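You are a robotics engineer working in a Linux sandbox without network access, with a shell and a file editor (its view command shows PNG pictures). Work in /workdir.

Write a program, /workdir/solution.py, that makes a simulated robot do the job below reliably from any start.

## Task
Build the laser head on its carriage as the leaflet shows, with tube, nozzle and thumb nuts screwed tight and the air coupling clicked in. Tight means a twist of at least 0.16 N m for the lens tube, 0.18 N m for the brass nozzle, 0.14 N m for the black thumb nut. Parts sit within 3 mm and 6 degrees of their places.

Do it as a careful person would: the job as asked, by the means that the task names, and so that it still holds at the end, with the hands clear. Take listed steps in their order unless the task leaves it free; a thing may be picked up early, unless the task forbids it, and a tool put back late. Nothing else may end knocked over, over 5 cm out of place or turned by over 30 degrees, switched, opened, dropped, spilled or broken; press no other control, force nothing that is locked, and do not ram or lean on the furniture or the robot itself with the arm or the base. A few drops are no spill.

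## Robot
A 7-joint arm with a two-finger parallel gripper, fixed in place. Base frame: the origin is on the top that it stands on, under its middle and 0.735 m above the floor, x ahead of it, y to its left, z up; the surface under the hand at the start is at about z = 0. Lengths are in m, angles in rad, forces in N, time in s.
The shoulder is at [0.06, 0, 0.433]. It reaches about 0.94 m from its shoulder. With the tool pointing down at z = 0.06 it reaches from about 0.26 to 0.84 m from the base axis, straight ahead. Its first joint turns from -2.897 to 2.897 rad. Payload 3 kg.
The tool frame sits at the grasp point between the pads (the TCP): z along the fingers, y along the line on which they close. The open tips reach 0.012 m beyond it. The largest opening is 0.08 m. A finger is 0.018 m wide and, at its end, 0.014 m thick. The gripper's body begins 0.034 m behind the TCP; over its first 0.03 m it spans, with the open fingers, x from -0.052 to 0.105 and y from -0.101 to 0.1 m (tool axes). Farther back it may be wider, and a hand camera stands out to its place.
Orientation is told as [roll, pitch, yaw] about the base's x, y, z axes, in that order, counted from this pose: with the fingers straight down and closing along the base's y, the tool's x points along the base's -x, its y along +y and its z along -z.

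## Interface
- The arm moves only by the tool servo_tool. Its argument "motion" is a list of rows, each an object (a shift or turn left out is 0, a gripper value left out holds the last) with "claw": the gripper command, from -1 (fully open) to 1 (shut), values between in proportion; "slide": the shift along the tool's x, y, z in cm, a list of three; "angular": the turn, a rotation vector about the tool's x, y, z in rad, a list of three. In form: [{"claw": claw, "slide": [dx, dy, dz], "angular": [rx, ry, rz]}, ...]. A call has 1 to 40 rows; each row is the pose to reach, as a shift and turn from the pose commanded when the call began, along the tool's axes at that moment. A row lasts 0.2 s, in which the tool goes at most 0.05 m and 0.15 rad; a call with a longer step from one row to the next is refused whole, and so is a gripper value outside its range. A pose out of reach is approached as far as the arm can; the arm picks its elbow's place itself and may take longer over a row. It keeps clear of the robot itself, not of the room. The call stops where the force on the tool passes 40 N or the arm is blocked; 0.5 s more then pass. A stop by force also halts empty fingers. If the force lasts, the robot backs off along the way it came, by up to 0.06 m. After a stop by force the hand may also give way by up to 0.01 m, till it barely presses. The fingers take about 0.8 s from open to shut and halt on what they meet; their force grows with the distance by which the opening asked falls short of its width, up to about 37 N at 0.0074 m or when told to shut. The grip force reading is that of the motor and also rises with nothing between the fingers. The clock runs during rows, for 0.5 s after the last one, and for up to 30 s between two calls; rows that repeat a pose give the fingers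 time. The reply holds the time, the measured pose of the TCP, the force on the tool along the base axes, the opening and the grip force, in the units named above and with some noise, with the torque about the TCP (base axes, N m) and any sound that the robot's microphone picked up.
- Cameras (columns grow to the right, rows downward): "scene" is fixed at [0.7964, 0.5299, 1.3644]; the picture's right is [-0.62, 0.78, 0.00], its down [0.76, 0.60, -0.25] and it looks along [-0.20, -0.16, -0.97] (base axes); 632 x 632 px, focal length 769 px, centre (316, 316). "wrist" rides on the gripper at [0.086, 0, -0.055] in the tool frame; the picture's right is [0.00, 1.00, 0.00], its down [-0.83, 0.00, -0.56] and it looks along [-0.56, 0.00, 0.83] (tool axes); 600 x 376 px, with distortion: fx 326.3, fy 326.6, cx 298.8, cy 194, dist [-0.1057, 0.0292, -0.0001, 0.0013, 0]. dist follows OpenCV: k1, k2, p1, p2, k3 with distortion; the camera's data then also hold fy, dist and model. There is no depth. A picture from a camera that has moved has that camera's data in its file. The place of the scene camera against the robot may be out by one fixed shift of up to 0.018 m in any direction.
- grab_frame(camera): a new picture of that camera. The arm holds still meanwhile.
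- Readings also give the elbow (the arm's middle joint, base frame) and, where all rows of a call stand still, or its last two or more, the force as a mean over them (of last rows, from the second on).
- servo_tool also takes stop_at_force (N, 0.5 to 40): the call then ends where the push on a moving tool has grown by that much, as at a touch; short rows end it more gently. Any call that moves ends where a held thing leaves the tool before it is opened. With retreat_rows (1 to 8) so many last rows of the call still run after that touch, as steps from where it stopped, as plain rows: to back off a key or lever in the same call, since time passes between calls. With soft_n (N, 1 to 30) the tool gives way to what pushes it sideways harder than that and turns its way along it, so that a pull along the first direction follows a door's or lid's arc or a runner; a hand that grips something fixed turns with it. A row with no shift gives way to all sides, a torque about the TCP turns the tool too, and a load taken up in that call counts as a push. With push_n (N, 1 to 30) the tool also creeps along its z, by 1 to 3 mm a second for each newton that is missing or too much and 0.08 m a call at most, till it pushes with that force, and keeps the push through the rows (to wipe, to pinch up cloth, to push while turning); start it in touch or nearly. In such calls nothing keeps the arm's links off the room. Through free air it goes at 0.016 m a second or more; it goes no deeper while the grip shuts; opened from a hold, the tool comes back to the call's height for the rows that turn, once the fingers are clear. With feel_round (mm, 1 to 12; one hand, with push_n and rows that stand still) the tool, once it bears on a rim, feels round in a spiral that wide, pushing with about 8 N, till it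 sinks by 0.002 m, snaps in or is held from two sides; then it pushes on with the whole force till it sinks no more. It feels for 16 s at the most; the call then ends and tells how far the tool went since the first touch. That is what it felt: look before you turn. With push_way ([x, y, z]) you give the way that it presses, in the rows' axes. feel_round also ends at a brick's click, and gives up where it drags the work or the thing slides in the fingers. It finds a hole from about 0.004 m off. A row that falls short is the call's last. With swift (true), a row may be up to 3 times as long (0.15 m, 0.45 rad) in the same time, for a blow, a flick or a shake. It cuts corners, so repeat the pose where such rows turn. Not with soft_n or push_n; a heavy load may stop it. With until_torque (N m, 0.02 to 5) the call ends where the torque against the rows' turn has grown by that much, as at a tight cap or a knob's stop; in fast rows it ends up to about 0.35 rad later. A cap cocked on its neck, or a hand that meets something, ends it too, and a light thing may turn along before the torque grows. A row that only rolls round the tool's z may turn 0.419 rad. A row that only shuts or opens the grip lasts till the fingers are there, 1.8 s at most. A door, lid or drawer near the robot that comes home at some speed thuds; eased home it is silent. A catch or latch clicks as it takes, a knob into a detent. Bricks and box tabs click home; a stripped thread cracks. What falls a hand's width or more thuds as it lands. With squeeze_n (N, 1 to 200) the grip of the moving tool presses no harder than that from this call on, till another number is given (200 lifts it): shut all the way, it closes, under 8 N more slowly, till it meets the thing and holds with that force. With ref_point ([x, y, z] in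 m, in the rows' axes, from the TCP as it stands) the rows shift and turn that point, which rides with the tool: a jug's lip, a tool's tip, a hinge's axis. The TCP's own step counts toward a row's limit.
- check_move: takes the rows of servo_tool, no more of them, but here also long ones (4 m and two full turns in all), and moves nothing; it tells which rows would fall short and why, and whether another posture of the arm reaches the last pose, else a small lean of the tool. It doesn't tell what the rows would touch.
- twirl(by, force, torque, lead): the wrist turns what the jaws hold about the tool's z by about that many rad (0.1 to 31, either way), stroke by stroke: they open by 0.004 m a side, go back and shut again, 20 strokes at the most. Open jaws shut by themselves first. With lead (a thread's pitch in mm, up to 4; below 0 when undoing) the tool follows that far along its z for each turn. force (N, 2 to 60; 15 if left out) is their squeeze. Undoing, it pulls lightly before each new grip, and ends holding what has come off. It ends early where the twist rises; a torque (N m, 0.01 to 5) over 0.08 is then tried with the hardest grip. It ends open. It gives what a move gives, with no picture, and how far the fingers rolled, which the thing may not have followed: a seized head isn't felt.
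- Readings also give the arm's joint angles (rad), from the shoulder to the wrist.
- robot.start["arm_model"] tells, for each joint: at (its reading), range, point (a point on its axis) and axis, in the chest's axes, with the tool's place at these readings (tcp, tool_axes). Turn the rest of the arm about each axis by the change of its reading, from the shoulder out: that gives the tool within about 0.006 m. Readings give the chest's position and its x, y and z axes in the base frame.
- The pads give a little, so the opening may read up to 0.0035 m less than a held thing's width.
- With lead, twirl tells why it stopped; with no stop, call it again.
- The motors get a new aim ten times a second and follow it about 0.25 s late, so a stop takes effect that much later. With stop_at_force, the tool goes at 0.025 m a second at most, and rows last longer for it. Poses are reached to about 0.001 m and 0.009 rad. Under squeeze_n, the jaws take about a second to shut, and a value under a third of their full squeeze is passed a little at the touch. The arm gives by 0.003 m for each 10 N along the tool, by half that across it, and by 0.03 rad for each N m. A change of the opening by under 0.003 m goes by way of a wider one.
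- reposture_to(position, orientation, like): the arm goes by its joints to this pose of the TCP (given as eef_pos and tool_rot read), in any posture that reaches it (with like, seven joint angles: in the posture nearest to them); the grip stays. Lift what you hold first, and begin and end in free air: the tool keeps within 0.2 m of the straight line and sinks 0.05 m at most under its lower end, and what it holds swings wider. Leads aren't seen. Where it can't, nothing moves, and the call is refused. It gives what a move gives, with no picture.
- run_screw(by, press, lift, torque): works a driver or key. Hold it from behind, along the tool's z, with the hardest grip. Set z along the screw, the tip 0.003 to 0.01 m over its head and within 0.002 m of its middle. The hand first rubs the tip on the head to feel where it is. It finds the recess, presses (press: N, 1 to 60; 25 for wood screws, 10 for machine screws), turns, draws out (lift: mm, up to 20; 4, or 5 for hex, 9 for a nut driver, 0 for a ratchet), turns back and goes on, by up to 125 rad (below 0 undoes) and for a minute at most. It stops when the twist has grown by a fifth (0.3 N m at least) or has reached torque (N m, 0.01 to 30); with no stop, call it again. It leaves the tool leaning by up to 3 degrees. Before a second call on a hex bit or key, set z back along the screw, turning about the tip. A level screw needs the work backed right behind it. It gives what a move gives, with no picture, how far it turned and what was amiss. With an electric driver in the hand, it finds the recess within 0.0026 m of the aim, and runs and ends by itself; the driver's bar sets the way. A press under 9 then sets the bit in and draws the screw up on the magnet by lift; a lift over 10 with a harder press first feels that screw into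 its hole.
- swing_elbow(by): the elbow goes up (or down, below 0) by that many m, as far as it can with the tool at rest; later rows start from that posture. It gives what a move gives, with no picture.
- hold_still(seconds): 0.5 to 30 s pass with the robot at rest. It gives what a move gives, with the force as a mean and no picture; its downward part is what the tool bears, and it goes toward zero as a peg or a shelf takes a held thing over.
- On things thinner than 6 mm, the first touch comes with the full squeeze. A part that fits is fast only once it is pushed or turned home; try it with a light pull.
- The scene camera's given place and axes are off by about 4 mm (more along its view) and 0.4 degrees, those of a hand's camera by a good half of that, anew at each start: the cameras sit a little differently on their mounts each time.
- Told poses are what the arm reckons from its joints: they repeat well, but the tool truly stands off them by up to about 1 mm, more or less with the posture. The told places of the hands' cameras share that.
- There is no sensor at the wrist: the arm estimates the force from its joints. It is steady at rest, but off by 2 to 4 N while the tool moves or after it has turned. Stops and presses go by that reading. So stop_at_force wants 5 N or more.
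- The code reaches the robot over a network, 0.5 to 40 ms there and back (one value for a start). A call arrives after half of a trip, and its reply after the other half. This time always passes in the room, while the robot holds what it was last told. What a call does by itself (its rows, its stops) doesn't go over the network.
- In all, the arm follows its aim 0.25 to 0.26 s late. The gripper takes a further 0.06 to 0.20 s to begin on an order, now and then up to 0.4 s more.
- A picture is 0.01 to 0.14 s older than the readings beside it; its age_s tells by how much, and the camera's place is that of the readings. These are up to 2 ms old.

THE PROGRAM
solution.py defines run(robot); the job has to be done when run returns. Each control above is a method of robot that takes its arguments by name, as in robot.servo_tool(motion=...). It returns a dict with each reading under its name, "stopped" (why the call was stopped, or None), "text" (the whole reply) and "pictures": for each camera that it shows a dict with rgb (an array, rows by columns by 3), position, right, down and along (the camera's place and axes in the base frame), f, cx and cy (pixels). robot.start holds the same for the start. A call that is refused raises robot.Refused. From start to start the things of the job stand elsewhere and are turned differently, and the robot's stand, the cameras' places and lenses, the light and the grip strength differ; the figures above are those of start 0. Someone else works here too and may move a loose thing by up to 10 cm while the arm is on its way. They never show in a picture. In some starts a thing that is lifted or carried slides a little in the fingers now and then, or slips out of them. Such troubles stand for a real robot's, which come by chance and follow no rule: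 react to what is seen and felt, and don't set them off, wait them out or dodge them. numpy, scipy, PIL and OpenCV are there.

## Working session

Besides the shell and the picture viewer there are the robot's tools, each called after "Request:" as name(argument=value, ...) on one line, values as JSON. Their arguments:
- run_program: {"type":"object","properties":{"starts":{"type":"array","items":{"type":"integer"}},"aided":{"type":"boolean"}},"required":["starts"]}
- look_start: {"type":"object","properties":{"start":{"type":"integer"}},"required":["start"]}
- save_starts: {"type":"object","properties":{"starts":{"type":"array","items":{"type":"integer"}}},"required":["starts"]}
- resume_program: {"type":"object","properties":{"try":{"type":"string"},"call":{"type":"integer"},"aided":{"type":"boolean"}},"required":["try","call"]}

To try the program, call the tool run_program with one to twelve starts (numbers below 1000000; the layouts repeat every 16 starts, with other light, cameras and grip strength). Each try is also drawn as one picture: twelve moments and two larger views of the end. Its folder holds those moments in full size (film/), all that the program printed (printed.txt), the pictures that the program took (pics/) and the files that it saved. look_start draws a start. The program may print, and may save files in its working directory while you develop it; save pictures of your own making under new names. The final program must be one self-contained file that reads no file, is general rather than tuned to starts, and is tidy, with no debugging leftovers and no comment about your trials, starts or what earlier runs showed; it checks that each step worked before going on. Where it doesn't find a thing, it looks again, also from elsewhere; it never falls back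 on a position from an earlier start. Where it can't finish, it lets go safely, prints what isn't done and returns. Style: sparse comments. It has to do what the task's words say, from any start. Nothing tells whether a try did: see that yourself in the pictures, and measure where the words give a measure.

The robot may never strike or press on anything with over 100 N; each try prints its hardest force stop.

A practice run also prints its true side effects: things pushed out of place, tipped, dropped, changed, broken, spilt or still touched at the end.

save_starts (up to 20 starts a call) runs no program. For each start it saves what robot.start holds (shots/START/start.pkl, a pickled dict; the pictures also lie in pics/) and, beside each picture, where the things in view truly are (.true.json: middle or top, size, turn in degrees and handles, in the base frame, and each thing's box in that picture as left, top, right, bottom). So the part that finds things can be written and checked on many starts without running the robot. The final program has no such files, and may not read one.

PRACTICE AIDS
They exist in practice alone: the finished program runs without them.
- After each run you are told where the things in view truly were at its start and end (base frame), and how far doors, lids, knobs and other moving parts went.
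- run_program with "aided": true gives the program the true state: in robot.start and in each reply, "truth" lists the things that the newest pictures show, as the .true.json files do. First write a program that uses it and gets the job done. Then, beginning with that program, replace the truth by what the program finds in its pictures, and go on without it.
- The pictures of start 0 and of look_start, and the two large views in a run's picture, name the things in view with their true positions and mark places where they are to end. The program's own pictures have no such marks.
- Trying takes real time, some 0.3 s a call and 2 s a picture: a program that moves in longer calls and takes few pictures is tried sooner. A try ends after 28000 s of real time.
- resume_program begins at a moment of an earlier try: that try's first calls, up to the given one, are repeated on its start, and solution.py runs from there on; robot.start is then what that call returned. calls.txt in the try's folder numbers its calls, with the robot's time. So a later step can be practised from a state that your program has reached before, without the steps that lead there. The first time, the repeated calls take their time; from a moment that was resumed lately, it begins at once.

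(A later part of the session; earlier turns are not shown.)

```bash
cd /workdir && cat src/70_cell.py
```

```text
# ---------------------------------------------------------------- what stands where, and the ways between

CAMERA_AT, CAMERA_WAY = np.array([0.086, 0, -0.055]), np.array([-0.56, 0, 0.83])
ROBOT_STAND = Box(np.zeros(3), np.eye(3), (-0.25, -0.129, 0.071), (0.148, 0.21, 0.099))
ROBOT_TRUNK = [Cylinder(np.array([0.06, 0, 0.1]), 0.094, 0.045), Cylinder(np.array([0.06, 0, 0.145]), 0.104, 0.36),
               Cylinder(np.array([0.02, 0.04, 0]), 0.116, 0.07)]
ROBOT_CORE = Box(np.zeros(3), np.eye(3), (-0.12, -0.08, 0.1), (0.13, 0.08, 0.5))
PLATFORMS = [((-0.058, 0, 0), (0.058, 0.052, 0.06)), ((-0.064, -0.056, 0), (0.064, 0.058, 0.034)),
             ((0.173, 0.074, 0), (0.269, 0.118, 0.016)), ((-0.085, -0.0795, 0), (0.085, 0.0795, 0.008))]
OVER_PARTS = 0.05
NO_LOAD = np.zeros((0, 3))
JOINT_REACH = np.array([0.7, 0.5, 0.3, 0.3, 0.15, 0.2, 0.1])
Stop = namedtuple("Stop", "pose posture")


def cheapest_path(cost, true_cost, patience):
    """The nodes from the first to the last, or None; an edge's cost is a guess until a path has needed it."""
    tried = np.zeros(cost.shape, bool)
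    while True:
        if tried.sum() >= patience:
            cost[~tried] = np.inf
        totals, before = csgraph.dijkstra(cost, indices=0, return_predecessors=True)
        if np.isinf(totals[-1]):
            return None
        path = [len(cost) - 1]
        while path[0]:
            path.insert(0, before[path[0]])
        untried = [edge for edge in zip(path, path[1:]) if not tried[edge]]
        if not untried:
            return path
        for edge in untried:
            cost[edge], tried[edge] = true_cost(*edge), True


class Ground:
    """The fixed things: the carriage, the drilled block beside it and the leaflet behind it."""

    def __init__(self, pose, bench):
        self.origin, self.yaw, self.frame = at_height(pose, 0), pose[3], turn_z(pose[3])
        self.platforms = [Box(self.origin, self.frame, low, high) for low, high in PLATFORMS]
        self.posts = [Cylinder(self.spot(BOSS, 0), 0.011, 0.068)]
        self.posts += [Cylinder(self.spot(stud, 0), 0.005, STUD_TOP) for stud in STUDS]
        self.fitted = []
        self.find_leaflet(bench)

    def find_leaflet(self, bench):
        foot, frame, score = bench.find_leaflet(self.origin, self.frame)
        leaning, half = frame @ turn((-LEAFLET_LEAN, 0, 0)), LEAFLET_WIDTH / 2 + 0.008
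        self.leaflet_known = score > 0.75
        self.sheet = Box(foot, leaning, (-half, 0, -0.01), (half, 0.1, LEAFLET_LENGTH))
        doubt = Box(foot, leaning, (-half - 0.15, 0, -0.01), (half + 0.15, 0.1, LEAFLET_LENGTH))
        self.wall = Box(foot, frame, (-2, 0.19, -1), (2, 1, 1.5))
        self.tall = [self.sheet if self.leaflet_known else doubt, self.wall]

    def spot(self, xy, z):
        return self.origin + self.frame @ (xy[0], xy[1], z)

    def solids(self):
        fitted = [part.solid() for part in self.fitted]
        return [ROBOT_STAND] + ROBOT_TRUNK + self.tall + self.platforms + self.posts + fitted

    def hidden(self, points, eye):
        return np.any([box.hides(points, eye) for box in self.platforms + [ROBOT_STAND, ROBOT_CORE, self.sheet]], 0)

    def level(self, point):
        """The height of the surface under the point."""
        tops = [2 * box.half[2] for box in self.platforms if box.distance(at_height(point, 0.004)) < 0]
        return max(tops, default=0.0)

    def land(self, eye, way, height):
        """Where a line of sight first comes to that height over a surface."""
        for top in [2 * box.half[2] for box in self.platforms] + [0.0]:
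            point = eye + way * (top + height - eye[2]) / min(way[2], -1e-6)
            if self.level(point) >= top:
                break
        return point

    def may_hold(self, point, fallen):
        """Whether a loose part can be there."""
        x, y, _ = (point - self.origin) @ self.frame
        if abs(x) > 0.7 or y < -0.6 or np.hypot(*point[:2]) > 0.98:
            return False
        if min(self.sheet.distance(point), self.wall.distance(point)) < 0:
            return False
        if not fallen:
            return self.level(point) < 0.01
        return all(solid.distance(point) > 0.003 for solid in self.posts + [part.solid() for part in self.fitted])


class Cell:
    """The robot at its bench: it finds things and gets about."""

    def __init__(self, robot):
        self.robot, self.arm, self.bench = robot, Arm(robot), Bench()
        self.ground, self.sightings, self.fallen = None, [], False
        self.load, self.barred = NO_LOAD, []

    @property
    def parts(self):
        """The loose parts, the surest first; of two readings of one thing, the better backed."""
        parts = []
        for part in sorted(self.sightings, key=lambda part: -part.votes):
            if part.votes > 0.12 and not any(collide(part, other) or collide(other, part) for other in parts):
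                parts.append(part)
        return parts

    def forget(self, part):
        self.sightings = [other for other in self.sightings if not (collide(part, other) or collide(other, part))]

    def note(self, view):
        """Brings the map up to date with the view; returns the parts that it shows."""
        found = find_parts(view, self.ground, self.fallen, self.parts)
        green, fresh, kept = greenness(view), list(found), []
        for part in found:
            part.votes = part.trust - 0.55
        for old in self.sightings:
            same = [part for part in fresh if (part.kind, part.rest) == (old.kind, old.rest)
                    and np.linalg.norm(part.middle - old.middle) < 0.004 + 3 * max(part.grain, old.grain)]
            if same:
                same[0].follow(old)
                if same[0].trust > old.trust - 0.2:
                    continue
                fresh.remove(same[0])
            elif view.pixel_size(old.middle) < 1.3 * MM and old.shown(view, self.ground.hidden) > 0.9:
                bare = sample(green, view.project(old.outline(view.eye, 0.85))[None]).mean() > 0.9
                old.votes -= 2.0 if bare else 0.3
            kept.append(old)
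        self.sightings = [part for part in kept + fresh if part.votes > 0]
        return found

    def solids(self, without=None):
        return self.ground.solids() + [part.solid() for part in self.parts if not (without and collide(part, without))]

    def room(self, poses, opening, without=None, load=None):
        """For each pose the least distance of the hand and its load from the things around."""
        solids = self.solids(without)
        low = np.vstack([finger_points(opening), self.load if load is None else load])
        body = carried(poses, HAND_BODY)
        return np.minimum(np.minimum(gap(body, solids), body[..., 2].min(1)), gap(carried(poses, low), solids))

    def reachable(self, *stages, slack=0.06):
        """For each pose of the first stage whether the arm can take it and go on to those of the others."""
        kin, good, postures = self.arm.kin, True, None
        for poses in stages:
            in_reach, postures, points = kin.solve(poses, slack, postures)
            good = good & in_reach & (np.abs(postures[:, 2]) < 0.7) & (kin.link_gap(points, self.ground.tall) > 0.004)
        return good

    def stops(self, poses, like=None):
        """Those of the poses that the arm can take with its elbow up, each with its posture."""
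        kin = self.arm.kin
        if not poses:
            return []
        good, postures, points = kin.solve(poses, 0.01, None if like is None else [like] * len(poses))
        good &= np.abs(postures[:, 2]) < max(0.7, 0 if like is None else abs(like[2]) + 0.1)
        return list(compress(map(Stop, poses, postures), good & (kin.link_gap(points, self.ground.tall) > 0)))

    def lifts(self, stop):
        """Stops over the loose parts that lie straight above this one, or straight behind its leaning tool."""
        pose = stop.pose
        lowest = carried([pose], np.vstack([FINGER, self.load]))[..., 2].min()
        rises = np.unique(np.maximum(np.array([OVER_PARTS, 0.065, 0.085, 0.11, 0.15, 0.22, 0.32]) - lowest, 0))
        ways = [UP, pose.axes[:, 2] / pose.axes[2, 2]][:2 if pose.tilt else 1]
        lifts = self.stops([pose.shifted(rise * way) for rise in rises if rise for way in ways], stop.posture)
        return lifts if rises[0] else [stop] + lifts

    def detours(self, start, goal, count):
        """Random stops round the start, the goal and the open bench before the carriage."""
        kin, random, poses = self.arm.kin, np.random.default_rng(count), []
        hub = kin.shoulder + 0.5 * heading(kin.azimuth(self.ground.spot((0, -0.12), 0)))
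        for near in cycle((start, goal)):
            p = near.p + random.random() ** 2 * (hub - near.p) + random.normal(0, 0.05, 3)
            yaw = kin.azimuth(p) + kin.twist(near) + random.normal(0, 0.6)
            tilt = near.tilt * random.uniform(0, 1.1) + random.normal(0, 0.1)
            poses.append(Pose(at_height(p, 0.08 + 0.34 * random.random() ** 1.5), yaw, tilt))
            if len(poses) == count:
                return self.stops(list(compress(poses, self.room(poses, 0.08) > 0.008)))

    def swing_room(self, a, b, opening):
        """The least room on the way from one posture to another, all joints turning evenly."""
        kin = self.arm.kin
        tcp, axes, points, _ = kin.forward(np.linspace(a, b, 2 + int(np.abs(b - a) @ JOINT_REACH / 0.02)))
        frames = list(map(Frame, tcp, axes))
        low = carried(frames, np.vstack([FINGER, self.load]))[..., 2].min() < OVER_PARTS - 0.005
        sinks = tcp[:, 2].min() < tcp[[0, -1], 2].min() - 0.04
        strays = np.linalg.norm(tcp - np.linspace(tcp[0], tcp[-1], len(tcp)), axis=1).max() > 0.18
        if low or sinks or strays or kin.link_gap(points, self.ground.tall).min() < 0:
            return -1.0
        return -1.0 if self.room(frames[::6], opening).min() < 0 else self.room(frames, opening).min()

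    def route(self, goal, opening):
        """The stops of a short, roomy way: straight to the first, by the joints to the last, straight to the goal."""
        arm = self.arm
        first = Stop(arm.pose, np.array(arm.state["joint angles"]))
        last = Stop(goal, arm.kin.solve([goal], 0.02)[1][0])

        def allowed(some):
            return [stop for stop in some if stop is first or not any(map(stop.pose.like, self.barred))]

        def crowding(room):
            return 60 * np.maximum(0.014 - room, 0)

        def true_cost(i, j):
            if i == 0 or j == len(stops) - 1:
                end, other, width = (first, stops[j], arm.opening) if i == 0 else (last, stops[i], opening)
                rooms = self.room([end.pose] + between(end.pose, other.pose, 0.015), width)
                room, least = rooms.min(), min(rooms[0], 0.002) - 0.001
                return lengths[i, j] + crowding(room) - crowding(rooms[0]) if room > least else np.inf
            room = self.swing_room(stops[i].posture, stops[j].posture, opening)
            return lengths[i, j] + crowding(room) if room > min(0.005, *free[[i, j]]) - 0.001 else np.inf

        outs, ins = allowed(self.lifts(first)), allowed(self.lifts(last))
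        for count, patience in ((0, 40), (200, 300), (800, 600)) if outs and ins else ():
            stops = [first] + outs + (allowed(self.detours(first.pose, goal, count)) if count else []) + ins + [last]
            postures, free = np.array([s.posture for s in stops]), self.room([s.pose for s in stops], opening)
            lengths = np.abs(postures[:, None] - postures) @ JOINT_REACH + 0.05
            guess = np.full(lengths.shape, np.inf)
            guess[1:-1, 1:-1] = (1.3 * lengths + count / 100 * lengths ** 2
                                 + crowding(np.minimum(free[:, None], free)))[1:-1, 1:-1]
            guess[0, 1:1 + len(outs)] = lengths[0, 1:1 + len(outs)]
            guess[-1 - len(ins):-1, -1] = lengths[-1 - len(ins):-1, -1]
            if path := cheapest_path(guess, true_cost, patience):
                return [stops[k] for k in path[1:-1]]
        raise Trouble("there is no clear way")

    def travel(self, goal, opening=None):
        """Goes to the goal through free air and sets the fingers on the way; a stop that fails is not used again."""
        arm = self.arm

        def straight(pose):
            return np.linalg.norm(pose.p - arm.aim) < 0.0005 or arm.move(pose)

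        for _ in range(4):
            stops = self.route(goal, opening or arm.opening)
            missed = None if straight(stops[0].pose) else stops[0]
            if not missed and opening and abs(opening - arm.opening) > 0.002:
                arm.jaws(opening)
            missed = missed or next((stop for stop in stops[1:] if not arm.swing(*stop)), None)
            if not missed and straight(goal):
                return
            if not missed or arm.state["stopped"]:
                break
            self.barred.append(missed.pose)
        raise Trouble(f"a move ended early ({arm.state['stopped'] or 'out of reach'})")

    def in_sight(self, eyes, point, without=None):
        line = point + np.linspace(0.06, 1, 40)[:, None] * (eyes[:, None] - point)
        return gap(line, self.solids(without)) > 0

    def outlook(self, point, distance, without=None, avoid=()):
        """A near pose from which the hand's camera sees the point, from another side than the avoided eyes."""
        arm, options = self.arm, []
        for tilt in (0.3, 0.0, -0.3, 0.55, -0.6):
            for yaw in arm.kin.azimuth(point) + np.radians(np.arange(-105, 200, 15)):
                axes = Pose(point, yaw, tilt).axes
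                for far, aside in ((1.0, 0.0), (1.3, 0.0), (1.3, 0.3), (1.3, -0.3)):
                    eye = point - far * distance * axes @ turn((0, -aside, 0)) @ CAMERA_WAY
                    pose = Pose(eye - axes @ CAMERA_AT, yaw, tilt)
                    cost = arm.effort(pose) + 2 * abs(tilt - 0.2) + 3 * (far - 1) + 2 * abs(aside)
                    cost += sum(20 * max(0, unit(eye - point) @ unit(other - point) - 0.8) for other in avoid)
                    if pose.p[2] > OVER_PARTS + 0.015:
                        options.append((cost, pose, eye))
        options.sort(key=lambda option: option[0])
        for first in range(0, len(options), 50):
            _, poses, eyes = zip(*options[first:first + 50])
            good = self.reachable(poses, slack=0.12) & (self.room(poses, 0.08) > 0.015)
            good &= self.in_sight(np.array(eyes), point + 0.004 * UP, without)
            if good.any():
                return poses[good.argmax()]
        return None

    def look_at(self, point, distance, without=None, avoid=()):
        """A view of the point, or None if the camera cannot be brought to it."""
        pose = self.outlook(point, distance, without, avoid)
        if pose is None:
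            return None
        try:
            self.travel(pose, 0.08)
        except Trouble:
            return None
        return self.arm.look()

    def sweep(self, near, distance, views):
        """Views of the bench that the given ones do not show well, the nearest places first."""
        ground, views = self.ground, list(views)
        x, y = np.meshgrid(np.arange(-0.51, 0.52, 0.03), np.arange(-0.42, 0.31, 0.03))
        cells = ground.origin + np.stack([x, y, 0 * x + 0.01], -1) @ ground.frame.T
        reach = np.linalg.norm((cells - self.arm.kin.shoulder)[..., :2], axis=-1)
        unseen = (reach < 0.88) & (gap(cells[..., None, :], ground.tall + ground.platforms[:3]) > 0.008)
        unseen &= ROBOT_STAND.distance(cells + 0.075 * UP) > 0
        weight = np.exp(-np.linalg.norm(cells - near, axis=-1) / 0.15)
        while True:
            for view in views:
                sharp = view.pixel_size(cells) < distance / 230
                unseen &= ~(sharp & view.shows(view.project(cells), 25) & ~ground.hidden(cells, view.eye))
            if not unseen.any():
                return
            worth = ndimage.gaussian_filter(unseen * weight, 8 * distance) * unseen
            target = np.unravel_index(worth.argmax(), worth.shape)
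            unseen &= np.linalg.norm(cells - cells[target], axis=-1) > 0.045
            view = self.look_at(cells[target], distance)
            views = [view] if view else []
            yield from views

    def find_carriage(self):
        """Finds the carriage roughly; the arm gives way and looks itself if the fixed camera does not show it."""
        arm, scene = self.arm, View(self.robot.start["pictures"]["scene"])
        pose, share = guess_carriage(scene)
        self.bench.add(scene)
        for azimuth in (0.0, 0.8, -0.8, 1.4, -1.4):
            if share > 0.6:
                break
            goal = Pose(at_height(arm.kin.shoulder + 0.33 * heading(azimuth), 0.42), azimuth, 0.1)
            arm.move(arm.pose.at(at_height(arm.tcp, goal.p[2])))
            arm.swing(goal, arm.kin.solve([goal])[1][0])
            scene = View(self.robot.grab_frame(camera="scene")["pictures"]["scene"])
            self.bench.add(scene)
            pose, share = max((guess_carriage(scene), guess_carriage(arm.look()), (pose, share)), key=lambda g: g[1])
        if share < 0.5:
            raise Trouble("the carriage was not found")
        self.ground = Ground(pose, self.bench)
        return scene

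    def calibrate(self, scene):
        """Measures the carriage from all round, and with it the error of the hand's camera."""
        arm, views, corners = self.arm, [], []
        pose = rough = np.r_[self.ground.origin, self.ground.yaw]
        twists = [-90, 0, 90, 180][::1 if arm.kin.twist(arm.pose) < np.pi / 4 else -1]
        for count, twist in enumerate(twists + [135, 45, -45]):
            if len(views) == 4:
                break
            yaw = arm.kin.azimuth(pose[:3]) + np.radians(twist)
            eye = (0.21 if count else 0.25) * CAMERA_WAY + (0, 0.055 * (-1) ** count, 0)
            goal = Pose(at_height(pose, 0.035) - Pose(pose[:3], yaw).axes @ (eye + CAMERA_AT), yaw)
            if self.room([goal], 0.08)[0] < 0.02:
                continue
            self.travel(goal, 0.08)
            view = arm.look()
            seen, share = lock_on_carriage(view, pose, 2 if views else 3)
            if share > 0.55:
                views.append(view)
                corners.append(view.project(carriage_corners(seen)))
                pose, arm.fix = reconcile(views, corners, pose, arm.fix)
        x, shares = fit_carriage(views, pose, (0.01, 0.01, 0.0001, 0.03), (3, 2, 2, 2), arm.fix, CAMERA_SPREAD)
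        if len(views) < 3 or min(shares) < 0.5:
            raise Trouble("the carriage was not seen clearly")
        pose, arm.fix = x[:4], x[4:]
        seen, _ = fit_carriage([scene], rough, (0.01, 0.01, 0.008, 0.02), (4, 3, 2, 2))
        scene.correct(np.r_[scene.told_axes @ (pose[:3] - seen[:3]), 0, 0, 0])
        self.bench = Bench()
        for view in views + [scene]:
            self.bench.add(view)
        self.ground = Ground(pose, self.bench)
        return views

    def survey(self, kinds):
        """Measures the fixed things and maps the parts."""
        views = self.calibrate(self.find_carriage())
        for view in views:
            self.note(view)
        for view in self.sweep(self.ground.origin, 0.3, views):
            self.bench.add(view)
            self.ground.find_leaflet(self.bench)
            self.note(view)
            sure = [part.kind for part in self.parts if part.votes > 0.3]
            if self.ground.leaflet_known and all(sure.count(kind) >= kinds.count(kind) for kind in kinds):
                break
```

```bash
cd /workdir && cat src/80_hand.py
```

```text
# ---------------------------------------------------------------- picking up and putting down

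# For each kind: the TCP's height over the foot of an upright part, and the stretch of it that the pads can hold.
GRIPS = {"spacer": (13.7, 0, 10), "wheel": (13.7, 3, 8.5), "nut": (14.5, 4, 13), "pointer": (32, 0, 34),
         "coupling": (27, 10.5, 24), "slide": (33, 0, 36), "tube": (30, 4, 28), "lens": (19, 0, 15),
         "ring": (13.7, 0, 8.5), "nozzle": (14.5, 0, 15)}
SQUEEZE, STAND_OFF, LEAST_ROOM, WIDEST = 30, 0.055, 0.002, 0.08
# The tool's tilts at picking up and at putting down that tip a part over by about a quarter turn.
TIPPINGS = [(0.9, -0.62), (0.85, -0.54), (0.78, -0.46)]
# `then` is the tilt at which to put the part down if it cannot go to its place as it is, `rest` how it rests then.
Grip = namedtuple("Grip", "pose width opening then rest")


class Dropped(Trouble):
    """The part is no longer in the fingers."""


def headroom(tilt):
    """How high the TCP has to be for the hand to clear a level surface."""
    return max(hang(FINGER, tilt) + 0.0015, hang(HAND_BODY, tilt) + 0.004)


def hang(points, tilt):
    """How far under the TCP these points of the tool's frame reach."""
    return -(points @ Pose(np.zeros(3), 0, tilt).axes[2]).min()


def width_across(part, way):
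    if part.kind == "slide":
        return 0.012 if abs(part.axes[:, 0] @ way) > 0.7 else 0.030
    return 2 * part.shape.radius


def hull_points(part):
    if part.kind == "slide":
        points = box_points((-0.006, -0.015, 0), (0.006, 0.015, part.shape.height), 0.008)
    else:
        points = np.vstack([circle((0, 0, z * MM), r * MM, 12)[0]
                            for z0, z1, r0, r1, _ in part.shape.bands for z, r in ((z0, r0), (z1, r1))])
    return part.foot + points @ part.axes.T


def resting(part, rest):
    """The part as it comes to rest on the bench when it is let go."""
    axis = part.axes[:, 2]
    level = {"upright": UP, "inverted": -UP, "lying": unit(axis * (1, 1, 0))}[rest]
    axes = turn(unit(np.cross(axis, level)) * np.arccos(np.clip(axis @ level, -1, 1))) @ part.axes
    part = part.moved(part.middle, axes, rest)
    return part.moved(part.middle - hull_points(part)[:, 2].min() * UP, axes)


def facing(part):
    """The bearing of a lying part or of the slide's arrow; None if the part can be gripped from any side."""
    if part.rest == "lying":
        return bearing(part.axes[:, 2])
    return bearing(part.axes[:, 0]) if part.kind == "slide" else None


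def grip_yaws(part, step):
    if facing(part) is None:
        return np.radians(np.arange(0, 360, step))
    return facing(part) + np.radians(np.arange(0, 360, 180 if part.rest == "lying" else 90))


def pad_hold(part, tcp, axes):
    """How long a stretch of the part lies between the pads."""
    line = part.foot + np.outer(np.arange(*GRIPS[part.kind][1:], 0.5) * MM, part.axes[:, 2])
    x, _, z = ((line - tcp) @ axes).T
    return 0.5 * MM * np.sum((np.abs(x) < 0.0085) & (z < TIP - 0.0005) & (z > -0.006))


def pad_place(part, yaw, tilt, then):
    """Where the pads hold much of the part and the hand clears the bench, now and at the later tilt; or None."""
    hull, axes = hull_points(part), Pose(part.middle, yaw, tilt).axes
    lowest, needed, best = at_height(part.middle, hull[:, 2].min() + headroom(tilt)), headroom(then), (0, None)
    for along, rise in np.mgrid[-0.02:0.0201:0.001, 0:0.0161:0.002].reshape(2, -1).T:
        tcp = lowest + along * heading(yaw) + rise * UP
        held, fall = pad_hold(part, tcp, axes), max(0, needed - hang((hull - tcp) @ axes, then))
        if held > 0.0045 and fall < 0.005:
            best = max(best, (min(held, 0.014) - fall - 0.02 * abs(along) + 0.002, (along, tcp[2])), key=lambda b: b[0])
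    return best[1]


def grip_choices(part):
    """Sets of gripping poses, each with its `then` and `rest`: first those that bring the part nearer to upright."""
    def poses(tilt, then):
        yaws = grip_yaws(part, 12)[:1 if part.rest == "lying" and tilt != then else None]
        if part.rest == "upright":
            return [Pose(part.foot + max(GRIPS[part.kind][0] * MM, headroom(tilt)) * UP, yaw, tilt) for yaw in yaws]
        places = [pad_place(part, yaw, tilt, then) for yaw in yaws[:4]]
        return [Pose(at_height(part.middle, place[1]) + place[0] * heading(yaw), yaw, tilt)
                for yaw, place in zip(yaws, cycle(places)) if place]

    if part.rest != "upright":
        for tilts in TIPPINGS:
            for tilt, then in (tilts, tilts[::-1]) if part.rest == "inverted" else (tilts,):
                if found := poses(tilt, then):
                    yield found, then, "upright" if part.rest == "lying" else "lying"
            if part.rest == "lying" and found:
                break
    for tilts in ((0.0,), (0.2, -0.2, 0.35, -0.35, 0.5, -0.5, 0.62, -0.62, 0.72, 0.82)):
        if found := [pose for tilt in tilts for pose in poses(tilt, tilt)]:
            yield found, None, part.rest


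class Hand(Cell):
    """Handles the parts. `held` is the one in the fingers, in the tool's frame."""

    def __init__(self, robot):
        super().__init__(robot)
        self.held, self.held_opening, self.failed = None, 0.0, []

    def locate(self, kind):
        """The part of this kind that is surest on the map; the bench is searched if there is none."""
        def known():
            parts = [part for part in self.parts if part.kind == kind]
            return max(parts, key=lambda part: min(part.votes, 0.6) - 0.2 * apart(part.middle, near), default=None)

        near = self.arm.tcp * (1, 1, 0)
        for distance in (0.22, 0.3, 0.16):
            views = self.sweep(near, distance, [])
            while not known() and (view := next(views, None)):
                self.note(view)
            if known():
                return known()
            self.fallen = True
        raise Trouble(f"no {kind} was found")

    def best_grip(self, part, poses, then, rest):
        """Of the poses, the one that is in reach, clear of other things, and shows the part on the way in."""
        arm, best = self.arm, (-np.inf, None)
        poses = [pose for pose in poses if self.failures(pose, 0.25) < 2]
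        poses = poses and list(compress(poses, self.room(poses, 0, part, NO_LOAD) > LEAST_ROOM))
        if not poses:
            return None
        ready = [pose.back(STAND_OFF) for pose in poses]
        good = self.reachable(ready, poses) & (self.room(ready, 0.05, part, NO_LOAD) > LEAST_ROOM)
        seen = self.in_sight(carried(ready, CAMERA_AT[None])[:, 0], part.middle, part)
        for pose, in_view in zip(compress(poses, good), seen[good]):
            width = width_across(part, pose.axes[:, 1])
            span = width + 2 * abs((part.middle - pose.p) @ pose.axes[:, 1])
            way_in = [pose.back(d) for d in (0, 0.012, 0.025, 0.04)]
            cost = arm.effort(pose) + self.later_strain(part, pose) + self.failures(pose, 0.6)
            cost += 8 * width + 2 * abs(pose.tilt)
            for opening in (min(span + 0.012, WIDEST), span + 0.006):
                room = min(self.room(way_in, opening, part, NO_LOAD).min(),
                           self.room([pose], (width + span) / 2, part, NO_LOAD)[0])
                merit = 200 * min(room, 0.008) + 60 * (opening - span) + 2 * in_view - cost
                if room > LEAST_ROOM and merit > best[0]:
                    best = (merit, Grip(pose, width, opening, pose.tilt if then is None else then, rest))
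        return best[1]

    def failures(self, pose, angle):
        """How often a grip within that angle of this one has failed."""
        return sum(apart(pose.p, other.p) < 0.01 and abs(wrap(pose.yaw - other.yaw)) < angle
                   and abs(pose.tilt - other.tilt) < 0.4 * angle for other in self.failed)

    def later_strain(self, part, pose):
        """What this grip asks of the wrist at the part's place, where the slide goes in only one way round."""
        if part.kind != "slide" or part.rest != "upright":
            return 0.0
        yaw = pose.yaw + self.ground.yaw - bearing(part.axes[:, 0])
        return 2 * self.arm.kin.strain(Pose(self.ground.spot(SLOT, 0), yaw))

    def corner_grips(self, part, aside):
        """Poses for a part in a tight corner, by a random search.

        They may hold it near the pads' edge, or stand to one side so that the closing fingers draw it out.
        """
        random, yaws, floor = np.random.default_rng(0), grip_yaws(part, 1), hull_points(part)[:, 2].min()
        aside *= WIDEST / 2 - part.shape.radius - 0.003
        opening = 2 * (part.shape.radius + aside) + 0.006

        def pose(about, lean, along, rise, side):
            yaw, tilt = yaws[int(about * len(yaws)) % len(yaws)], -0.62 + 1.47 * np.clip(lean, 0, 1)
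            offset = turn_z(yaw) @ (0.03 * (along - 0.5), np.copysign(aside, side - 0.5), 0)
            z = floor + headroom(tilt) + max(rise - 0.4, 0) * part.shape.height
            return Pose(at_height(part.middle, z) + offset, yaw, tilt if abs(tilt) > 0.08 else 0.0)

        def merits(tries):
            poses = [pose(*one) for one in tries]
            ready = [pose.back(STAND_OFF) for pose in poses]
            room = np.minimum(*(self.room(some, opening, part, NO_LOAD) for some in (poses, ready)))
            held = np.array([pad_hold(part, pose.p, pose.axes) for pose in poses])
            merit = np.minimum(room, 0.0045) + 0.3 * np.minimum(held, 0.008) + 3 * np.minimum(held - 0.0035, 0)
            return merit - 0.003 * np.abs(tries[:, 1:3] - (0.42, 0.5)).sum(1) - 0.03 * ~self.reachable(ready)

        tries = random.random((800, 5))
        scores = merits(tries)
        for count, spread in ((40, 0.1), (40, 0.06), (30, 0.04), (20, 0.03), (15, 0.02), (10, 0.01), (10, 0.01)):
            steps = spread * random.normal(size=(count, 300 // count, 5)) * (0.3, 1, 2, 3, 0)
            steps[:, 0] = 0
            near = tries[np.argsort(-scores)[:count], None] + steps
            scores = merits(near.reshape(-1, 5)).reshape(count, -1)
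            tries, scores = near[np.arange(count), scores.argmax(1)], scores.max(1)
        return [one for one in (pose(*one) for one in tries) if pad_hold(part, one.p, one.axes) > 0.003]

    def choose_grip(self, part):
        corners = ((self.corner_grips(part, aside), None, part.rest) for aside in (0, 1))
        grips = (self.best_grip(part, *choice) for choice in chain(grip_choices(part), corners))
        return next(filter(None, grips), None)

    def adjusted(self, grip, old, new):
        """The grip as it follows the part to where that was seen anew, or None if it no longer does there."""
        by = 0.0 if facing(old) is None else wrap(facing(new) - facing(old))
        pose = Pose(new.middle + turn_z(by) @ (grip.pose.p - old.middle), grip.pose.yaw + by, grip.pose.tilt)
        return self.best_grip(new, [pose], grip.then, grip.rest) if abs(by) < 0.3 else None

    def approach(self, part):
        """Brings the open hand before the part; returns the grip that is planned, or None if there is none."""
        for _ in range(15):
            grip = self.choose_grip(part)
            if not grip:
                break
            try:
                self.travel(grip.pose.back(STAND_OFF), grip.opening)
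                return grip
            except Trouble:
                self.failed += 2 * [grip.pose]
        return None

    def pick(self, kind):
        """Closes the fingers on a part of this kind, after a last look at it from near; returns the grip."""
        arm, eyes = self.arm, []
        for _ in range(10):
            part = self.locate(kind)
            planned = self.approach(part)
            if not planned:
                part.votes -= 0.3
                view = len(eyes) < 2 and self.look_at(part.middle, 0.16, part, eyes)
                if not view:
                    break
                eyes.append(view.eye)
                self.note(view)
                continue
            seen = [other for other in self.note(arm.look()) if other.kind == kind and other.trust > 0.65
                    and other.rest == part.rest and apart(other.middle, part.middle) < 0.012]
            if not seen:
                self.failed.append(planned.pose)
                part.votes -= 0.3
                continue
            part, grip = seen[0], self.adjusted(planned, part, seen[0])
            if not grip:
                continue
            if abs(grip.opening - planned.opening) > 0.001:
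                arm.jaws(grip.opening)
            if arm.move(grip.pose.back(0.04), 0.01) and self.close_on(part, grip.pose, grip.width):
                return grip
            self.failed.append(grip.pose)
            arm.jaws(grip.opening)
            arm.move(grip.pose.back(STAND_OFF))
        raise Trouble(f"the {kind} could not be picked up")

    def close_on(self, part, pose, width):
        """Goes in to the pose and grips; True if the fingers are then on something of that width."""
        arm = self.arm
        if arm.feel(pose, 8, 0.005):
            return False
        arm.jaws(0, squeeze_n=SQUEEZE)
        if not -0.006 < arm.opening - width < 0.0015:
            return False
        self.take(part)
        return True

    def take(self, part):
        """Notes how the part sits in the fingers, which have squared it to the pads."""
        arm, axes = self.arm, self.arm.axes.T @ part.axes
        lengthwise, closing = unit(axes[:, 2] * (1, 0, 1)), np.array([0, 1.0, 0])
        across = max((closing, -closing, np.cross(closing, lengthwise), np.cross(lengthwise, closing)),
                     key=lambda way: way @ axes[:, 0])
        middle = (part.middle - arm.tcp) @ arm.axes * (1, 0, 1)
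        self.hold(part.moved(middle, np.c_[across, np.cross(lengthwise, across), lengthwise]))
        self.held_opening = arm.opening
        self.forget(part)

    def hold(self, part):
        self.held, self.load = part, hull_points(part) if part else NO_LOAD

    def held_at(self, pose):
        return self.held.moved(pose.p + pose.axes @ self.held.middle, pose.axes @ self.held.axes)

    def held_now(self):
        return self.held_at(Frame(self.arm.tcp, self.arm.axes))

    def check_fingers(self):
        arm = self.arm
        if arm.opening < self.held_opening - 0.005 or arm.state["grasp_force"] < 3:
            kind, self.fallen = self.held.kind, True
            self.hold(None)
            raise Dropped(f"the {kind} left the fingers")

    def carry(self, goal):
        try:
            self.travel(goal)
        finally:
            self.check_fingers()

    @property
    def upright_tilt(self):
        """The tool's tilt at which the held part stands upright."""
        axis = self.held.axes[:, 2]
        tilt = float(np.arctan2(axis[0], -axis[2]))
        return tilt if abs(tilt) > 0.03 else 0.0

    def holding_at(self, foot, yaw):
        """The tool's pose that has the held part upright with its foot at that place."""
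        pose = Pose(foot, yaw, self.upright_tilt)
        return pose.shifted(-pose.axes @ self.held.foot)

    def measure_hold(self):
        """How far the part lies along the pads from where it is thought to be, and how well it shows."""
        view, part, axes = self.arm.look(), self.held_now(), self.arm.axes
        before = part.middle
        part.fit([view], [(*0.002 * axes[:, 0], 0, 0, 0), (*0.0005 * axes[:, 1], 0, 0, 0)], (6, 4, 3, 2, 2))
        return (part.middle - before) @ axes, part.share

    def free_place(self, tilt, rest):
        """A near pose for putting the held part on bare bench, where it can then be gripped in the best way."""
        arm, height = self.arm, max(hang(self.load, tilt), headroom(tilt))
        x, y = np.meshgrid(np.arange(-0.45, 0.46, 0.03), np.arange(-0.39, 0.1, 0.03))
        spots = self.ground.origin + np.c_[x.ravel(), y.ravel(), 0 * x.ravel()] @ self.ground.frame.T
        reach = np.linalg.norm((spots - arm.kin.shoulder)[:, :2], axis=1)
        bare = self.bench.at(spots[:, None] + circle((0, 0, 0), 0.05, 8)[0]).min(1) > 0.6
        clear = gap(spots[:, None] + 0.01 * UP, self.solids())
        good = bare & (reach > 0.34) & (reach < 0.72) & (clear > 0.04)
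        cost = np.linalg.norm(spots - arm.tcp, axis=1) - 4 * np.minimum(clear, 0.08)
        opening = self.held_opening + 0.016
        for spot in spots[good][np.argsort(cost[good])][:25]:
            poses = [Pose(spot + height * UP, arm.pose.yaw + by, tilt) for by in np.radians(np.arange(0, 360, 20))]
            poses.sort(key=arm.effort)
            above = [pose.shifted(OVER_PARTS * UP) for pose in poses]
            behind = [pose.back(STAND_OFF) for pose in poses]
            fits = self.reachable(poses, above, behind, slack=0.12)
            fits &= self.room(poses, opening) > min(0.02, height + 0.0035 - headroom(tilt))
            fits &= self.room(behind, opening) > 0.015
            for pose in list(compress(poses, fits))[::2]:
                part = resting(self.held_at(pose), rest)
                if self.best_grip(part, *next(grip_choices(part))):
                    return pose
        raise Trouble("there is no free place on the bench")

    def put_down(self, tilt, rest):
        """Sets the held part on the bench with the tool at that tilt, and draws back."""
        arm, goal = self.arm, self.free_place(tilt, rest)
        self.carry(goal.shifted(0.015 * UP))
        arm.feel(goal.at(at_height(goal.p, max(goal.p[2] - 0.002, headroom(tilt)))))
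        part = resting(self.held_now(), rest)
        part.votes, part.grain, self.fallen = 0.5, 0.002, True
        self.let_go(0.014)
        arm.move(arm.pose.back(STAND_OFF))
        self.sightings.append(part)

    def put_aside(self):
        self.put_down(np.clip(self.upright_tilt, -0.62, 0.9), "upright")

    def let_go(self, play):
        self.arm.jaws(self.held_opening + play)
        self.hold(None)

    def fetch(self, kind):
        """Ends holding a part of this kind upright, from straight above."""
        for _ in range(8):
            grip = self.pick(kind)
            if self.upright_tilt == 0 and abs(self.held.foot[0]) < 0.002:
                return
            self.put_down(grip.then, grip.rest)
        raise Trouble(f"the {kind} could not be gripped from above")
```

```bash
cd /workdir && cat src/90_job.py; cat dev/exp.py dev/cfg2.py dev/main.py dev/build.sh dev/cl.sh
```

```text
# ---------------------------------------------------------------- the job

# Heights of the part's foot: `entry` where it meets its place, `start` where a push or a turn has to take over,
# `seat` where it ends. `torque` is the twist that makes a thread tight;
# at the opening `span` the fingertips meet the part's top.
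Step = namedtuple("Step", "name kind xy entry start seat torque span")
SIDES = (("left", STUDS[0]), ("right", STUDS[1]))
STEPS = [Step(f"{side} spacer", "spacer", xy, 0.066, 0.034, 0.034, 0, 0.0115) for side, xy in SIDES]
STEPS += [Step(f"{side} wheel", "wheel", xy, 0.066, 0.044, 0.044, 0, 0.014) for side, xy in SIDES]
STEPS += [Step(f"{side} thumb nut", "nut", xy, 0.066, 0.062, 0.0555, 0.14, 0.014) for side, xy in SIDES]
STEPS += [Step("air coupling", "coupling", AIR_HOLE, 0.060, 0.056, 0.050, 0, 0.002),
          Step("pointer", "pointer", POINTER_HOLE, 0.060, 0.042, 0.042, 0, 0.002),
          Step("mirror slide", "slide", SLOT, 0.060, 0.042, 0.042, 0, 0.002),
          Step("lens tube", "tube", BOSS, 0.068, 0.064, 0.060, 0.16, 0.012),
          Step("lens", "lens", BOSS, 0.096, 0.090, 0.090, 0, 0.004),
          Step("seal ring", "ring", BOSS, 0.105, 0.096, 0.096, 0, 0.02),
          Step("nozzle", "nozzle", BOSS, 0.105, 0.0935, 0.0895, 0.18, 0.001)]
PITCH = 1.0


class Job(Hand):
    """Fits the parts. `centre` is where the hand has felt the place of the present one to be."""

    def __init__(self, robot):
        super().__init__(robot)
        self.centre, self.felt_errors = None, [0.0006]

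    def part_at(self, step, foot):
        return Part(step.kind, at_height(self.centre, foot + SHAPES[step.kind].height / 2), self.ground.frame)

    def roomiest(self, poses, opening):
        room = np.minimum(self.room(poses, opening, load=NO_LOAD), 0.008)
        effort = np.array([self.arm.effort(pose) for pose in poses])
        return poses[np.argmax(200 * room - effort - 10 * ~self.reachable(poses, slack=0.15))]

    def insert(self, step):
        """Lowers the held part into its place as far as it goes without a push or a turn."""
        arm, ground = self.arm, self.ground
        yaws = ground.yaw + np.radians(np.arange(0, 360, 10))
        if step.kind == "slide":
            yaws = [ground.yaw - bearing(TOOL_DOWN @ self.held.axes[:, 0])]
        elif step.torque:
            # With the wrist wound back, the first stroke catches the thread before the fingers let go.
            yaws = arm.kin.azimuth(ground.spot(step.xy, 0)) + arm.kin.middle + np.radians(np.arange(90, 131, 10))
        poses = [self.holding_at(ground.spot(step.xy, step.start), yaw) for yaw in yaws]
        yaw = self.roomiest(poses, self.held_opening + 0.008).yaw

        def at(z):
            return self.holding_at(ground.spot(step.xy, z), yaw)

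        self.centre = ground.spot(step.xy, 0)
        self.carry(at(step.entry + 0.016))
        shift, share = self.measure_hold()
        if share > 0.35 and np.abs(shift).max() < 0.002:
            self.hold(self.held.moved(self.held.middle + shift, self.held.axes))
        arm.feel(at(step.entry + 0.005), 5, 0.004) or arm.feel(at(step.start - 0.003))
        for _ in range(3):
            self.check_fingers()
            self.centre = arm.tcp + arm.axes @ (self.held.foot * (1, 0, 1))
            if self.centre[2] < step.start + 0.0013:
                return
            captive = "held from two sides" in arm.press(6, 4, feel_round=4)
            if self.held_now().foot[2] > self.centre[2] - 0.0015:
                break
        self.check_fingers()
        if not captive:
            arm.move(arm.pose.shifted((step.entry + 0.016 - step.start) * UP), 0.01)
            raise Trouble(f"the {step.name} did not go in")

    def screw(self, step):
        """Turns the part down its thread; True if it came tight."""
        arm, margins = self.arm, [1.8, 1.6, 1.4]
        self.hold(None)
        for squeeze in [15] + 7 * [28]:
            before = arm.tcp[2]
            text = self.twirl(step, 1, force=squeeze, torque=margins[0] * step.torque)
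            if "rose to the torque" in text:
                return True
            if before - arm.tcp[2] < 0.0005:
                margins.pop(0)
            if not margins or "hold nothing" in text:
                break
            arm.move(Pose(at_height(self.centre, arm.tcp[2]), arm.pose.yaw))
        return False

    def twirl(self, step, sense, **options):
        text = self.arm.call("twirl", by=31 * sense, lead=PITCH * sense, **options)["text"]
        self.arm.resync()
        return text

    def click(self, step):
        """Pushes the coupling home; True if it went all the way and then stands a light pull."""
        arm = self.arm
        for force in (15, 22, 22):
            snapped = "snap" in arm.press(force, 10)
            home = arm.pose
            fast = arm.feel(home.shifted(0.008 * UP), 6, 0.001) and arm.tcp[2] < home.p[2] + 0.004
            if fast and (snapped or self.held_now().foot[2] < step.seat + 0.0012):
                return True
            arm.move(self.holding_at(self.ground.spot(step.xy, self.held_now().foot[2]), home.yaw))
        return False

    def fasten(self, step):
        """Makes the inserted part fast if it has to be, and lets go; True if that worked."""
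        if step.torque:
            return self.screw(step)
        fast = step.kind != "coupling" or self.click(step)
        self.let_go(0.008)
        return fast

    def feel_foot(self, step):
        """The height of the foot of what stands in the place, by a light touch on its top; None if nothing does."""
        arm, height = self.arm, SHAPES[step.kind].height + TIP

        def at(z):
            return arm.pose.at(at_height(self.centre, z + height))

        arm.move(arm.pose.at(at_height(arm.tcp, max(at(step.entry + 0.004).p[2], arm.tcp[2]))), 0.015)
        arm.jaws(step.span)
        arm.move(at(step.entry + 0.004), 0.005)
        touched = arm.feel(at(step.seat + 0.005), 5, 0.004) or arm.feel(at(step.seat - 0.004))
        foot = arm.tcp[2] - height
        arm.move(at(step.entry + 0.008), 0.015)
        return foot if touched else None

    def take_back(self, step, foot):
        """Takes a part that does not sit right out of its place again; False if the fingers do not find it there."""
        arm, part = self.arm, self.part_at(step, foot)
        pose = self.roomiest(next(grip_choices(part))[0], 2 * part.shape.radius + 0.008)
        width = width_across(part, pose.axes[:, 1])
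        above = pose.shifted((step.entry - foot + part.shape.height + 0.004) * UP)
        self.travel(above, width + 0.008)
        if not self.close_on(part, pose, width):
            self.centre = arm.tcp
            arm.jaws(width + 0.008)
            arm.move(above, 0.01)
            return False
        for _ in range(7 if step.torque else 3):
            if not arm.feel(arm.pose.at(above.p), 8):
                self.check_fingers()
                return True
            if step.torque:
                self.twirl(step, -1, force=40)
                arm.jaws(0, squeeze_n=SQUEEZE)
        self.let_go(0.008)
        raise Trouble(f"the {step.name} is stuck")

    def sits_right(self, step, fast):
        """Checks the part by touch, twice if need be, as a touch may push it home; if it fails it is taken back."""
        for last_touch in (False, True, True):
            foot = self.feel_foot(step)
            if foot is None:
                break
            if fast and abs(foot - step.seat - np.median(self.felt_errors)) < 0.0019:
                self.felt_errors.append(foot - step.seat)
                return True
            if last_touch and self.take_back(step, foot):
                break
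        return False

    def install(self, step):
        """Fits one part, and tries again from wherever a failure has left it."""
        self.centre, self.fallen, self.failed = self.ground.spot(step.xy, 0), False, []
        placed, fast, trouble = False, step.start == step.seat, None
        for _ in range(9):
            try:
                if placed:
                    if self.sits_right(step, fast):
                        self.ground.fitted.append(self.part_at(step, step.seat))
                        return
                    placed, self.fallen, trouble = False, True, Trouble(f"the {step.name} does not sit right")
                if self.held:
                    self.put_aside()
                self.fetch(step.kind)
                self.insert(step)
                placed, fast = True, self.fasten(step)
            except Dropped as dropped:
                placed, trouble = apart(self.arm.tcp, self.centre) < 0.015, dropped
            except Trouble as other:
                trouble = other
        raise trouble

    def withdraw(self):
        """Leaves the hand empty and well above the work."""
        arm = self.arm
        if self.held:
            with suppress(Trouble):
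                self.put_aside()
        if self.held:
            arm.feel(arm.pose.at(at_height(arm.tcp, headroom(arm.pose.tilt))), 5, 0.004)
            self.let_go(0.008)
        arm.feel(arm.pose.at(at_height(arm.tcp, max(arm.tcp[2], 0.24))), 10, 0.005)


def run(robot):
    job, left = Job(robot), list(STEPS)
    try:
        job.survey([step.kind for step in STEPS])
        while left:
            job.install(left[0])
            left.pop(0)
    except Trouble as trouble:
        print(f"Stopped: {trouble}. Not fitted: {', '.join(step.name for step in left)}.")
    job.withdraw()

def run(robot):
    import pickle
    kin=Kinematics(START); a=np.array(robot.start['joint angles']); np.set_printoptions(precision=2,suppress=True)
    b=np.array([0.294377130025083, 0.5146403789040018, 0.08991190269353348, 2.622352061929673, 2.238347863010039, 0.5810619897707503, -3.179801155837824])
    def go(q,like=True):
        tcp,ax,_,_=kin.forward(q[None])
        try:
            r=robot.reposture_to(position=tcp[0].tolist(),orientation=Rotation.from_matrix(ax[0]@TOOL_DOWN).as_euler('xyz').tolist(),**(dict(like=q.tolist()) if like else {}))
            print('ok',q,np.array(r['joint angles']),r['stopped']); return True
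        except robot.Refused as e: print('refused',q,e)
    print(a); go(b); go((a+b)/2); go(b); go(a)
    for t in (0.25,0.5,0.75,1): go(a+t*(b-a))
START={'arm_model': {'at': [0.86935, 0.1295, 0.00122, 2.38674, -0.00035, 0.62518, 0.8697], 'range': [[-2.86234, 2.86234], [-1.72788, 1.72788], [-2.86234, 2.86234], [0.10472, 3.03687], [-2.86234, 2.86234], [-0.57596, 3.12414], [-3.64774, 2.07694]], 'point': [[0.06, 0.0, 0.0], [0.06, 0.0, 0.0], [0.0863, 0.0312, 0.3134], [0.1391, 0.0938, 0.3027], [0.327, 0.3168, 0.0397], [0.327, 0.3168, 0.0397], [0.3837, 0.3841, -0.0673]], 'axis': [[0.0, 0.0, 1.0], [-0.7639, 0.6453, 0.0], [0.0834, 0.0987, 0.9916], [-0.7647, 0.6444, 0.0002], [0.3771, 0.4477, -0.8108], [-0.7649, 0.6441, 0.0], [0.0001, 0.0, -1.0]], 'slides': [False, False, False, False, False, False, False], 'tcp': [0.3837, 0.3841, -0.1673], 'tool_axes': [[-1.0, -0.0011, -0.0001], [-0.0011, 1.0, 0.0], [0.0001, 0.0, -1.0]]}, 'chest position': [0.0, -0.0, 0.433], 'chest axes': [[1.0, 0.0004, 0.0], [-0.0004, 1.0, 0.0], [0.0, 0.0, 1.0]], 'tool_rot': [0.0, 0.0, 0.002]}

def truth_of(robot,kind=None):
    N={'steel spacer':'spacer','white guide wheel':'wheel','black thumb nut':'nut','red dot pointer':'pointer','air coupling':'coupling','blue mirror slide':'slide','lens tube':'tube','mounted lens':'lens','red seal ring':'ring','brass nozzle':'nozzle'}
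    return [(N[t['name']],t['centre'],t['tilt'],t['yaw']) for t in (robot.truth or []) if t['name'] in N and kind in (None,N[t['name']])]
def _wrap(cls,name,before=None,after=None):
    f=getattr(cls,name)
    def g(self,*a,**k):
        if before: before(self,*a,**k)
        try: r=f(self,*a,**k)
        except Trouble as e:
            log('  !',name,type(e).__name__,e); raise
        if after: after(self,r,*a,**k)
        return r
    setattr(cls,name,g)
def _ps(ps): return ' '.join('%s%s(%.3f %.3f t%.2f v%.2f)'%(p.kind,'' if p.rest=='upright' else '/'+p.rest,p.middle[0],p.middle[1],p.trust,p.votes) for p in ps)
def _inst(s,step): s.robot.tag=step.name; log('STEP',step.name,'call',s.robot.n)
def _save(s):
    _pk.dump(dict(fix=s.arm.fix,scene_fix=np.zeros(6),origin=s.ground.origin,frame=s.ground.frame,ground=_pk_ground(s.ground),green=s.bench.green,start={k:v for k,v in s.robot.start.items() if k not in('pictures','truth')}),open('cal.pkl','wb'))
def _pk_ground(g): return (g.origin,g.yaw)
def _surv(s,r,*a): log('MAP',s.ground.origin,np.degrees(s.ground.yaw),s.arm.fix,s.ground.leaflet_known,_ps(s.parts)); _save(s)
_wrap(Job,'install',_inst)
_wrap(Cell,'survey',None,_surv)
_wrap(Cell,'note',None,lambda s,r,*a:log('  saw',_ps(r)))
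_wrap(Cell,'travel')
_wrap(Hand,'choose_grip',None,lambda s,r,p:log('  ! no grip',p.kind,p.middle,p.rest) if r is None else log('  grip',p.kind,r.pose.p,p.rest,'tw %.0f tilt %.2f open %.3f then %.2f %s'%(np.degrees(s.arm.kin.twist(r.pose)),r.pose.tilt,r.opening,r.then,r.rest)))
_wrap(Hand,'take',None,lambda s,r,p:log('TOOK',p.kind,p.middle,s.held.middle*1000,'open',s.held_opening,truth_of(s.robot,p.kind)))
def _rel(s,step):
    return ((s.held_now().foot-s.ground.spot(step.xy,0))@s.arm.axes*1000).round(1) if s.held else None
def _true_hold(s):
    p=s.held_now(); c=[t for t in truth_of(s.robot,p.kind) if np.linalg.norm(np.array(t[1])-p.middle)<0.03]
    return [(((np.array(t[1])-p.middle)@s.arm.axes*1000).round(1),t[2]) for t in c]
_wrap(Hand,'measure_hold',None,lambda s,r:(log('HOLD',s.held.kind,(r[0]*1000).round(1),round(r[1],2),'true',_true_hold(s)),_pk.dump((s.held.kind,s.held.middle,s.held.axes),open('h%04d.pkl'%s.robot.n,'wb'))))
_wrap(Job,'insert',None,lambda s,r,step:log('IN',step.name,_rel(s,step),step.start))
_wrap(Job,'fasten',None,lambda s,r,step:log('FAST',step.name,r))
_wrap(Job,'feel_foot',None,lambda s,r,step:log('FOOT',step.name,None if r is None else round((r-step.seat)*1000,1)))
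_wrap(Job,'take_back',lambda s,step,f:log('TAKEBACK',step.name,f))
_wrap(Hand,'put_down',lambda s,t,r:log('PUT',s.held.kind,t,r))
_wrap(Hand,'check_fingers'); _wrap(Hand,'pick'); _wrap(Hand,'free_place')
_run=run
def run(robot):
    t=Tap(robot)
    try: _run(t)
    finally: log('END cpu',_tm.process_time())
#!/bin/bash
# build.sh [extra files]: concatenates src into solution.py
cd /workdir; cat src/[0-9]*.py "$@" > solution.py; python3 -m py_compile solution.py && wc -l solution.py
#!/bin/bash
grep -E "^(STEP|HOLD|IN|FAST|FOOT|TAKEBACK|PUT|END|  !|  REF)" runs/$1/log.txt | cut -c1-${2:-110} | tr '\n' '|' | sed 's/|STEP/\nSTEP/g' | cut -c1-${3:-900}; echo
```

Request:
resume_program(try="025_start54", call=73)

```text
start 54: the program ran to its end; ended at 165 s after 8 calls; force stops 0; side effects: head spacer is still touched; picture: runs/026_start54/film.png
truly, at the start (base frame, m): blue mirror slide middle [0.741, 0.232, 0.018], turned -168.0 degrees; red dot pointer middle [0.425, -0.065, 0.017], turned 24.0 degrees; mounted lens middle [0.63, 0.025, 0.008], turned 125.0 degrees; red seal ring middle [0.644, 0.385, 0.004], turned -105.0 degrees; steel spacer middle [0.451, -0.041, 0.005], turned -80.0 degrees; white guide wheel middle [0.371, -0.033, 0.006], turned -162.0 degrees; steel spacer middle [0.297, 0.057, 0.005], turned 170.0 degrees; white guide wheel middle [0.576, -0.052, 0.006], turned -106.0 degrees; air coupling middle [0.246, -0.078, 0.015], turned -13.0 degrees; lens tube middle [0.358, 0.267, 0.018], turned 79.0 degrees; brass nozzle middle [0.49, 0.214, 0.021], turned -155.0 degrees; black thumb nut middle [0.398, 0.038, 0.007], turned 79.0 degrees; black thumb nut middle [0.206, -0.18, 0.007], turned -174.0 degrees
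truly, at the end (base frame, m): blue mirror slide middle [0.741, 0.232, 0.018], turned -168.0 degrees; mounted lens middle [0.63, 0.025, 0.008], turned 125.0 degrees; red seal ring middle [0.644, 0.385, 0.004], turned -105.0 degrees; steel spacer middle [0.529, 0.133, 0.039], turned -64.0 degrees; steel spacer middle [0.36, 0.177, 0.057], turned -125.0 degrees; white guide wheel middle [0.576, -0.052, 0.006], turned -106.0 degrees; lens tube middle [0.358, 0.267, 0.018], turned 79.0 degrees; brass nozzle middle [0.49, 0.214, 0.021], turned -155.0 degrees; drilled block middle [0.438, -0.141, 0.008], turned -135.0 degrees
[ 0.23  0.6   0.01  2.51 -0.02  0.93  0.  ]
refused [ 0.29  0.51  0.09  2.62  2.24  0.58 -3.18] it found no way there; nothing moved
ok [ 0.26  0.56  0.05  2.57  1.11  0.76 -1.59] [ 0.24  0.56  0.07  2.57  1.09  0.74 -1.58] None
ok [ 0.29  0.51  0.09  2.62  2.24  0.58 -3.18] [ 0.33  0.51  0.06  2.62  2.23  0.59 -3.15] None
refused [ 0.23  0.6   0.01  2.51 -0.02  0.93  0.  ] it found no way there; nothing moved
ok [ 0.25  0.58  0.03  2.54  0.55  0.84 -0.79] [ 0.26  0.58  0.02  2.54  0.56  0.84 -0.81] None
ok [ 0.26  0.56  0.05  2.57  1.11  0.76 -1.59] [ 0.24  0.56  0.07  2.57  1.1   0.74 -1.58] None
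ok [ 0.28  0.54  0.07  2.59  1.67  0.67 -2.38] [ 0.27  0.54  0.09  2.59  1.67  0.66 -2.38] None
ok [ 0.29  0.51  0.09  2.62  2.24  0.58 -3.18] [ 0.33  0.51  0.06  2.62  2.23  0.6  -3.15] None
```

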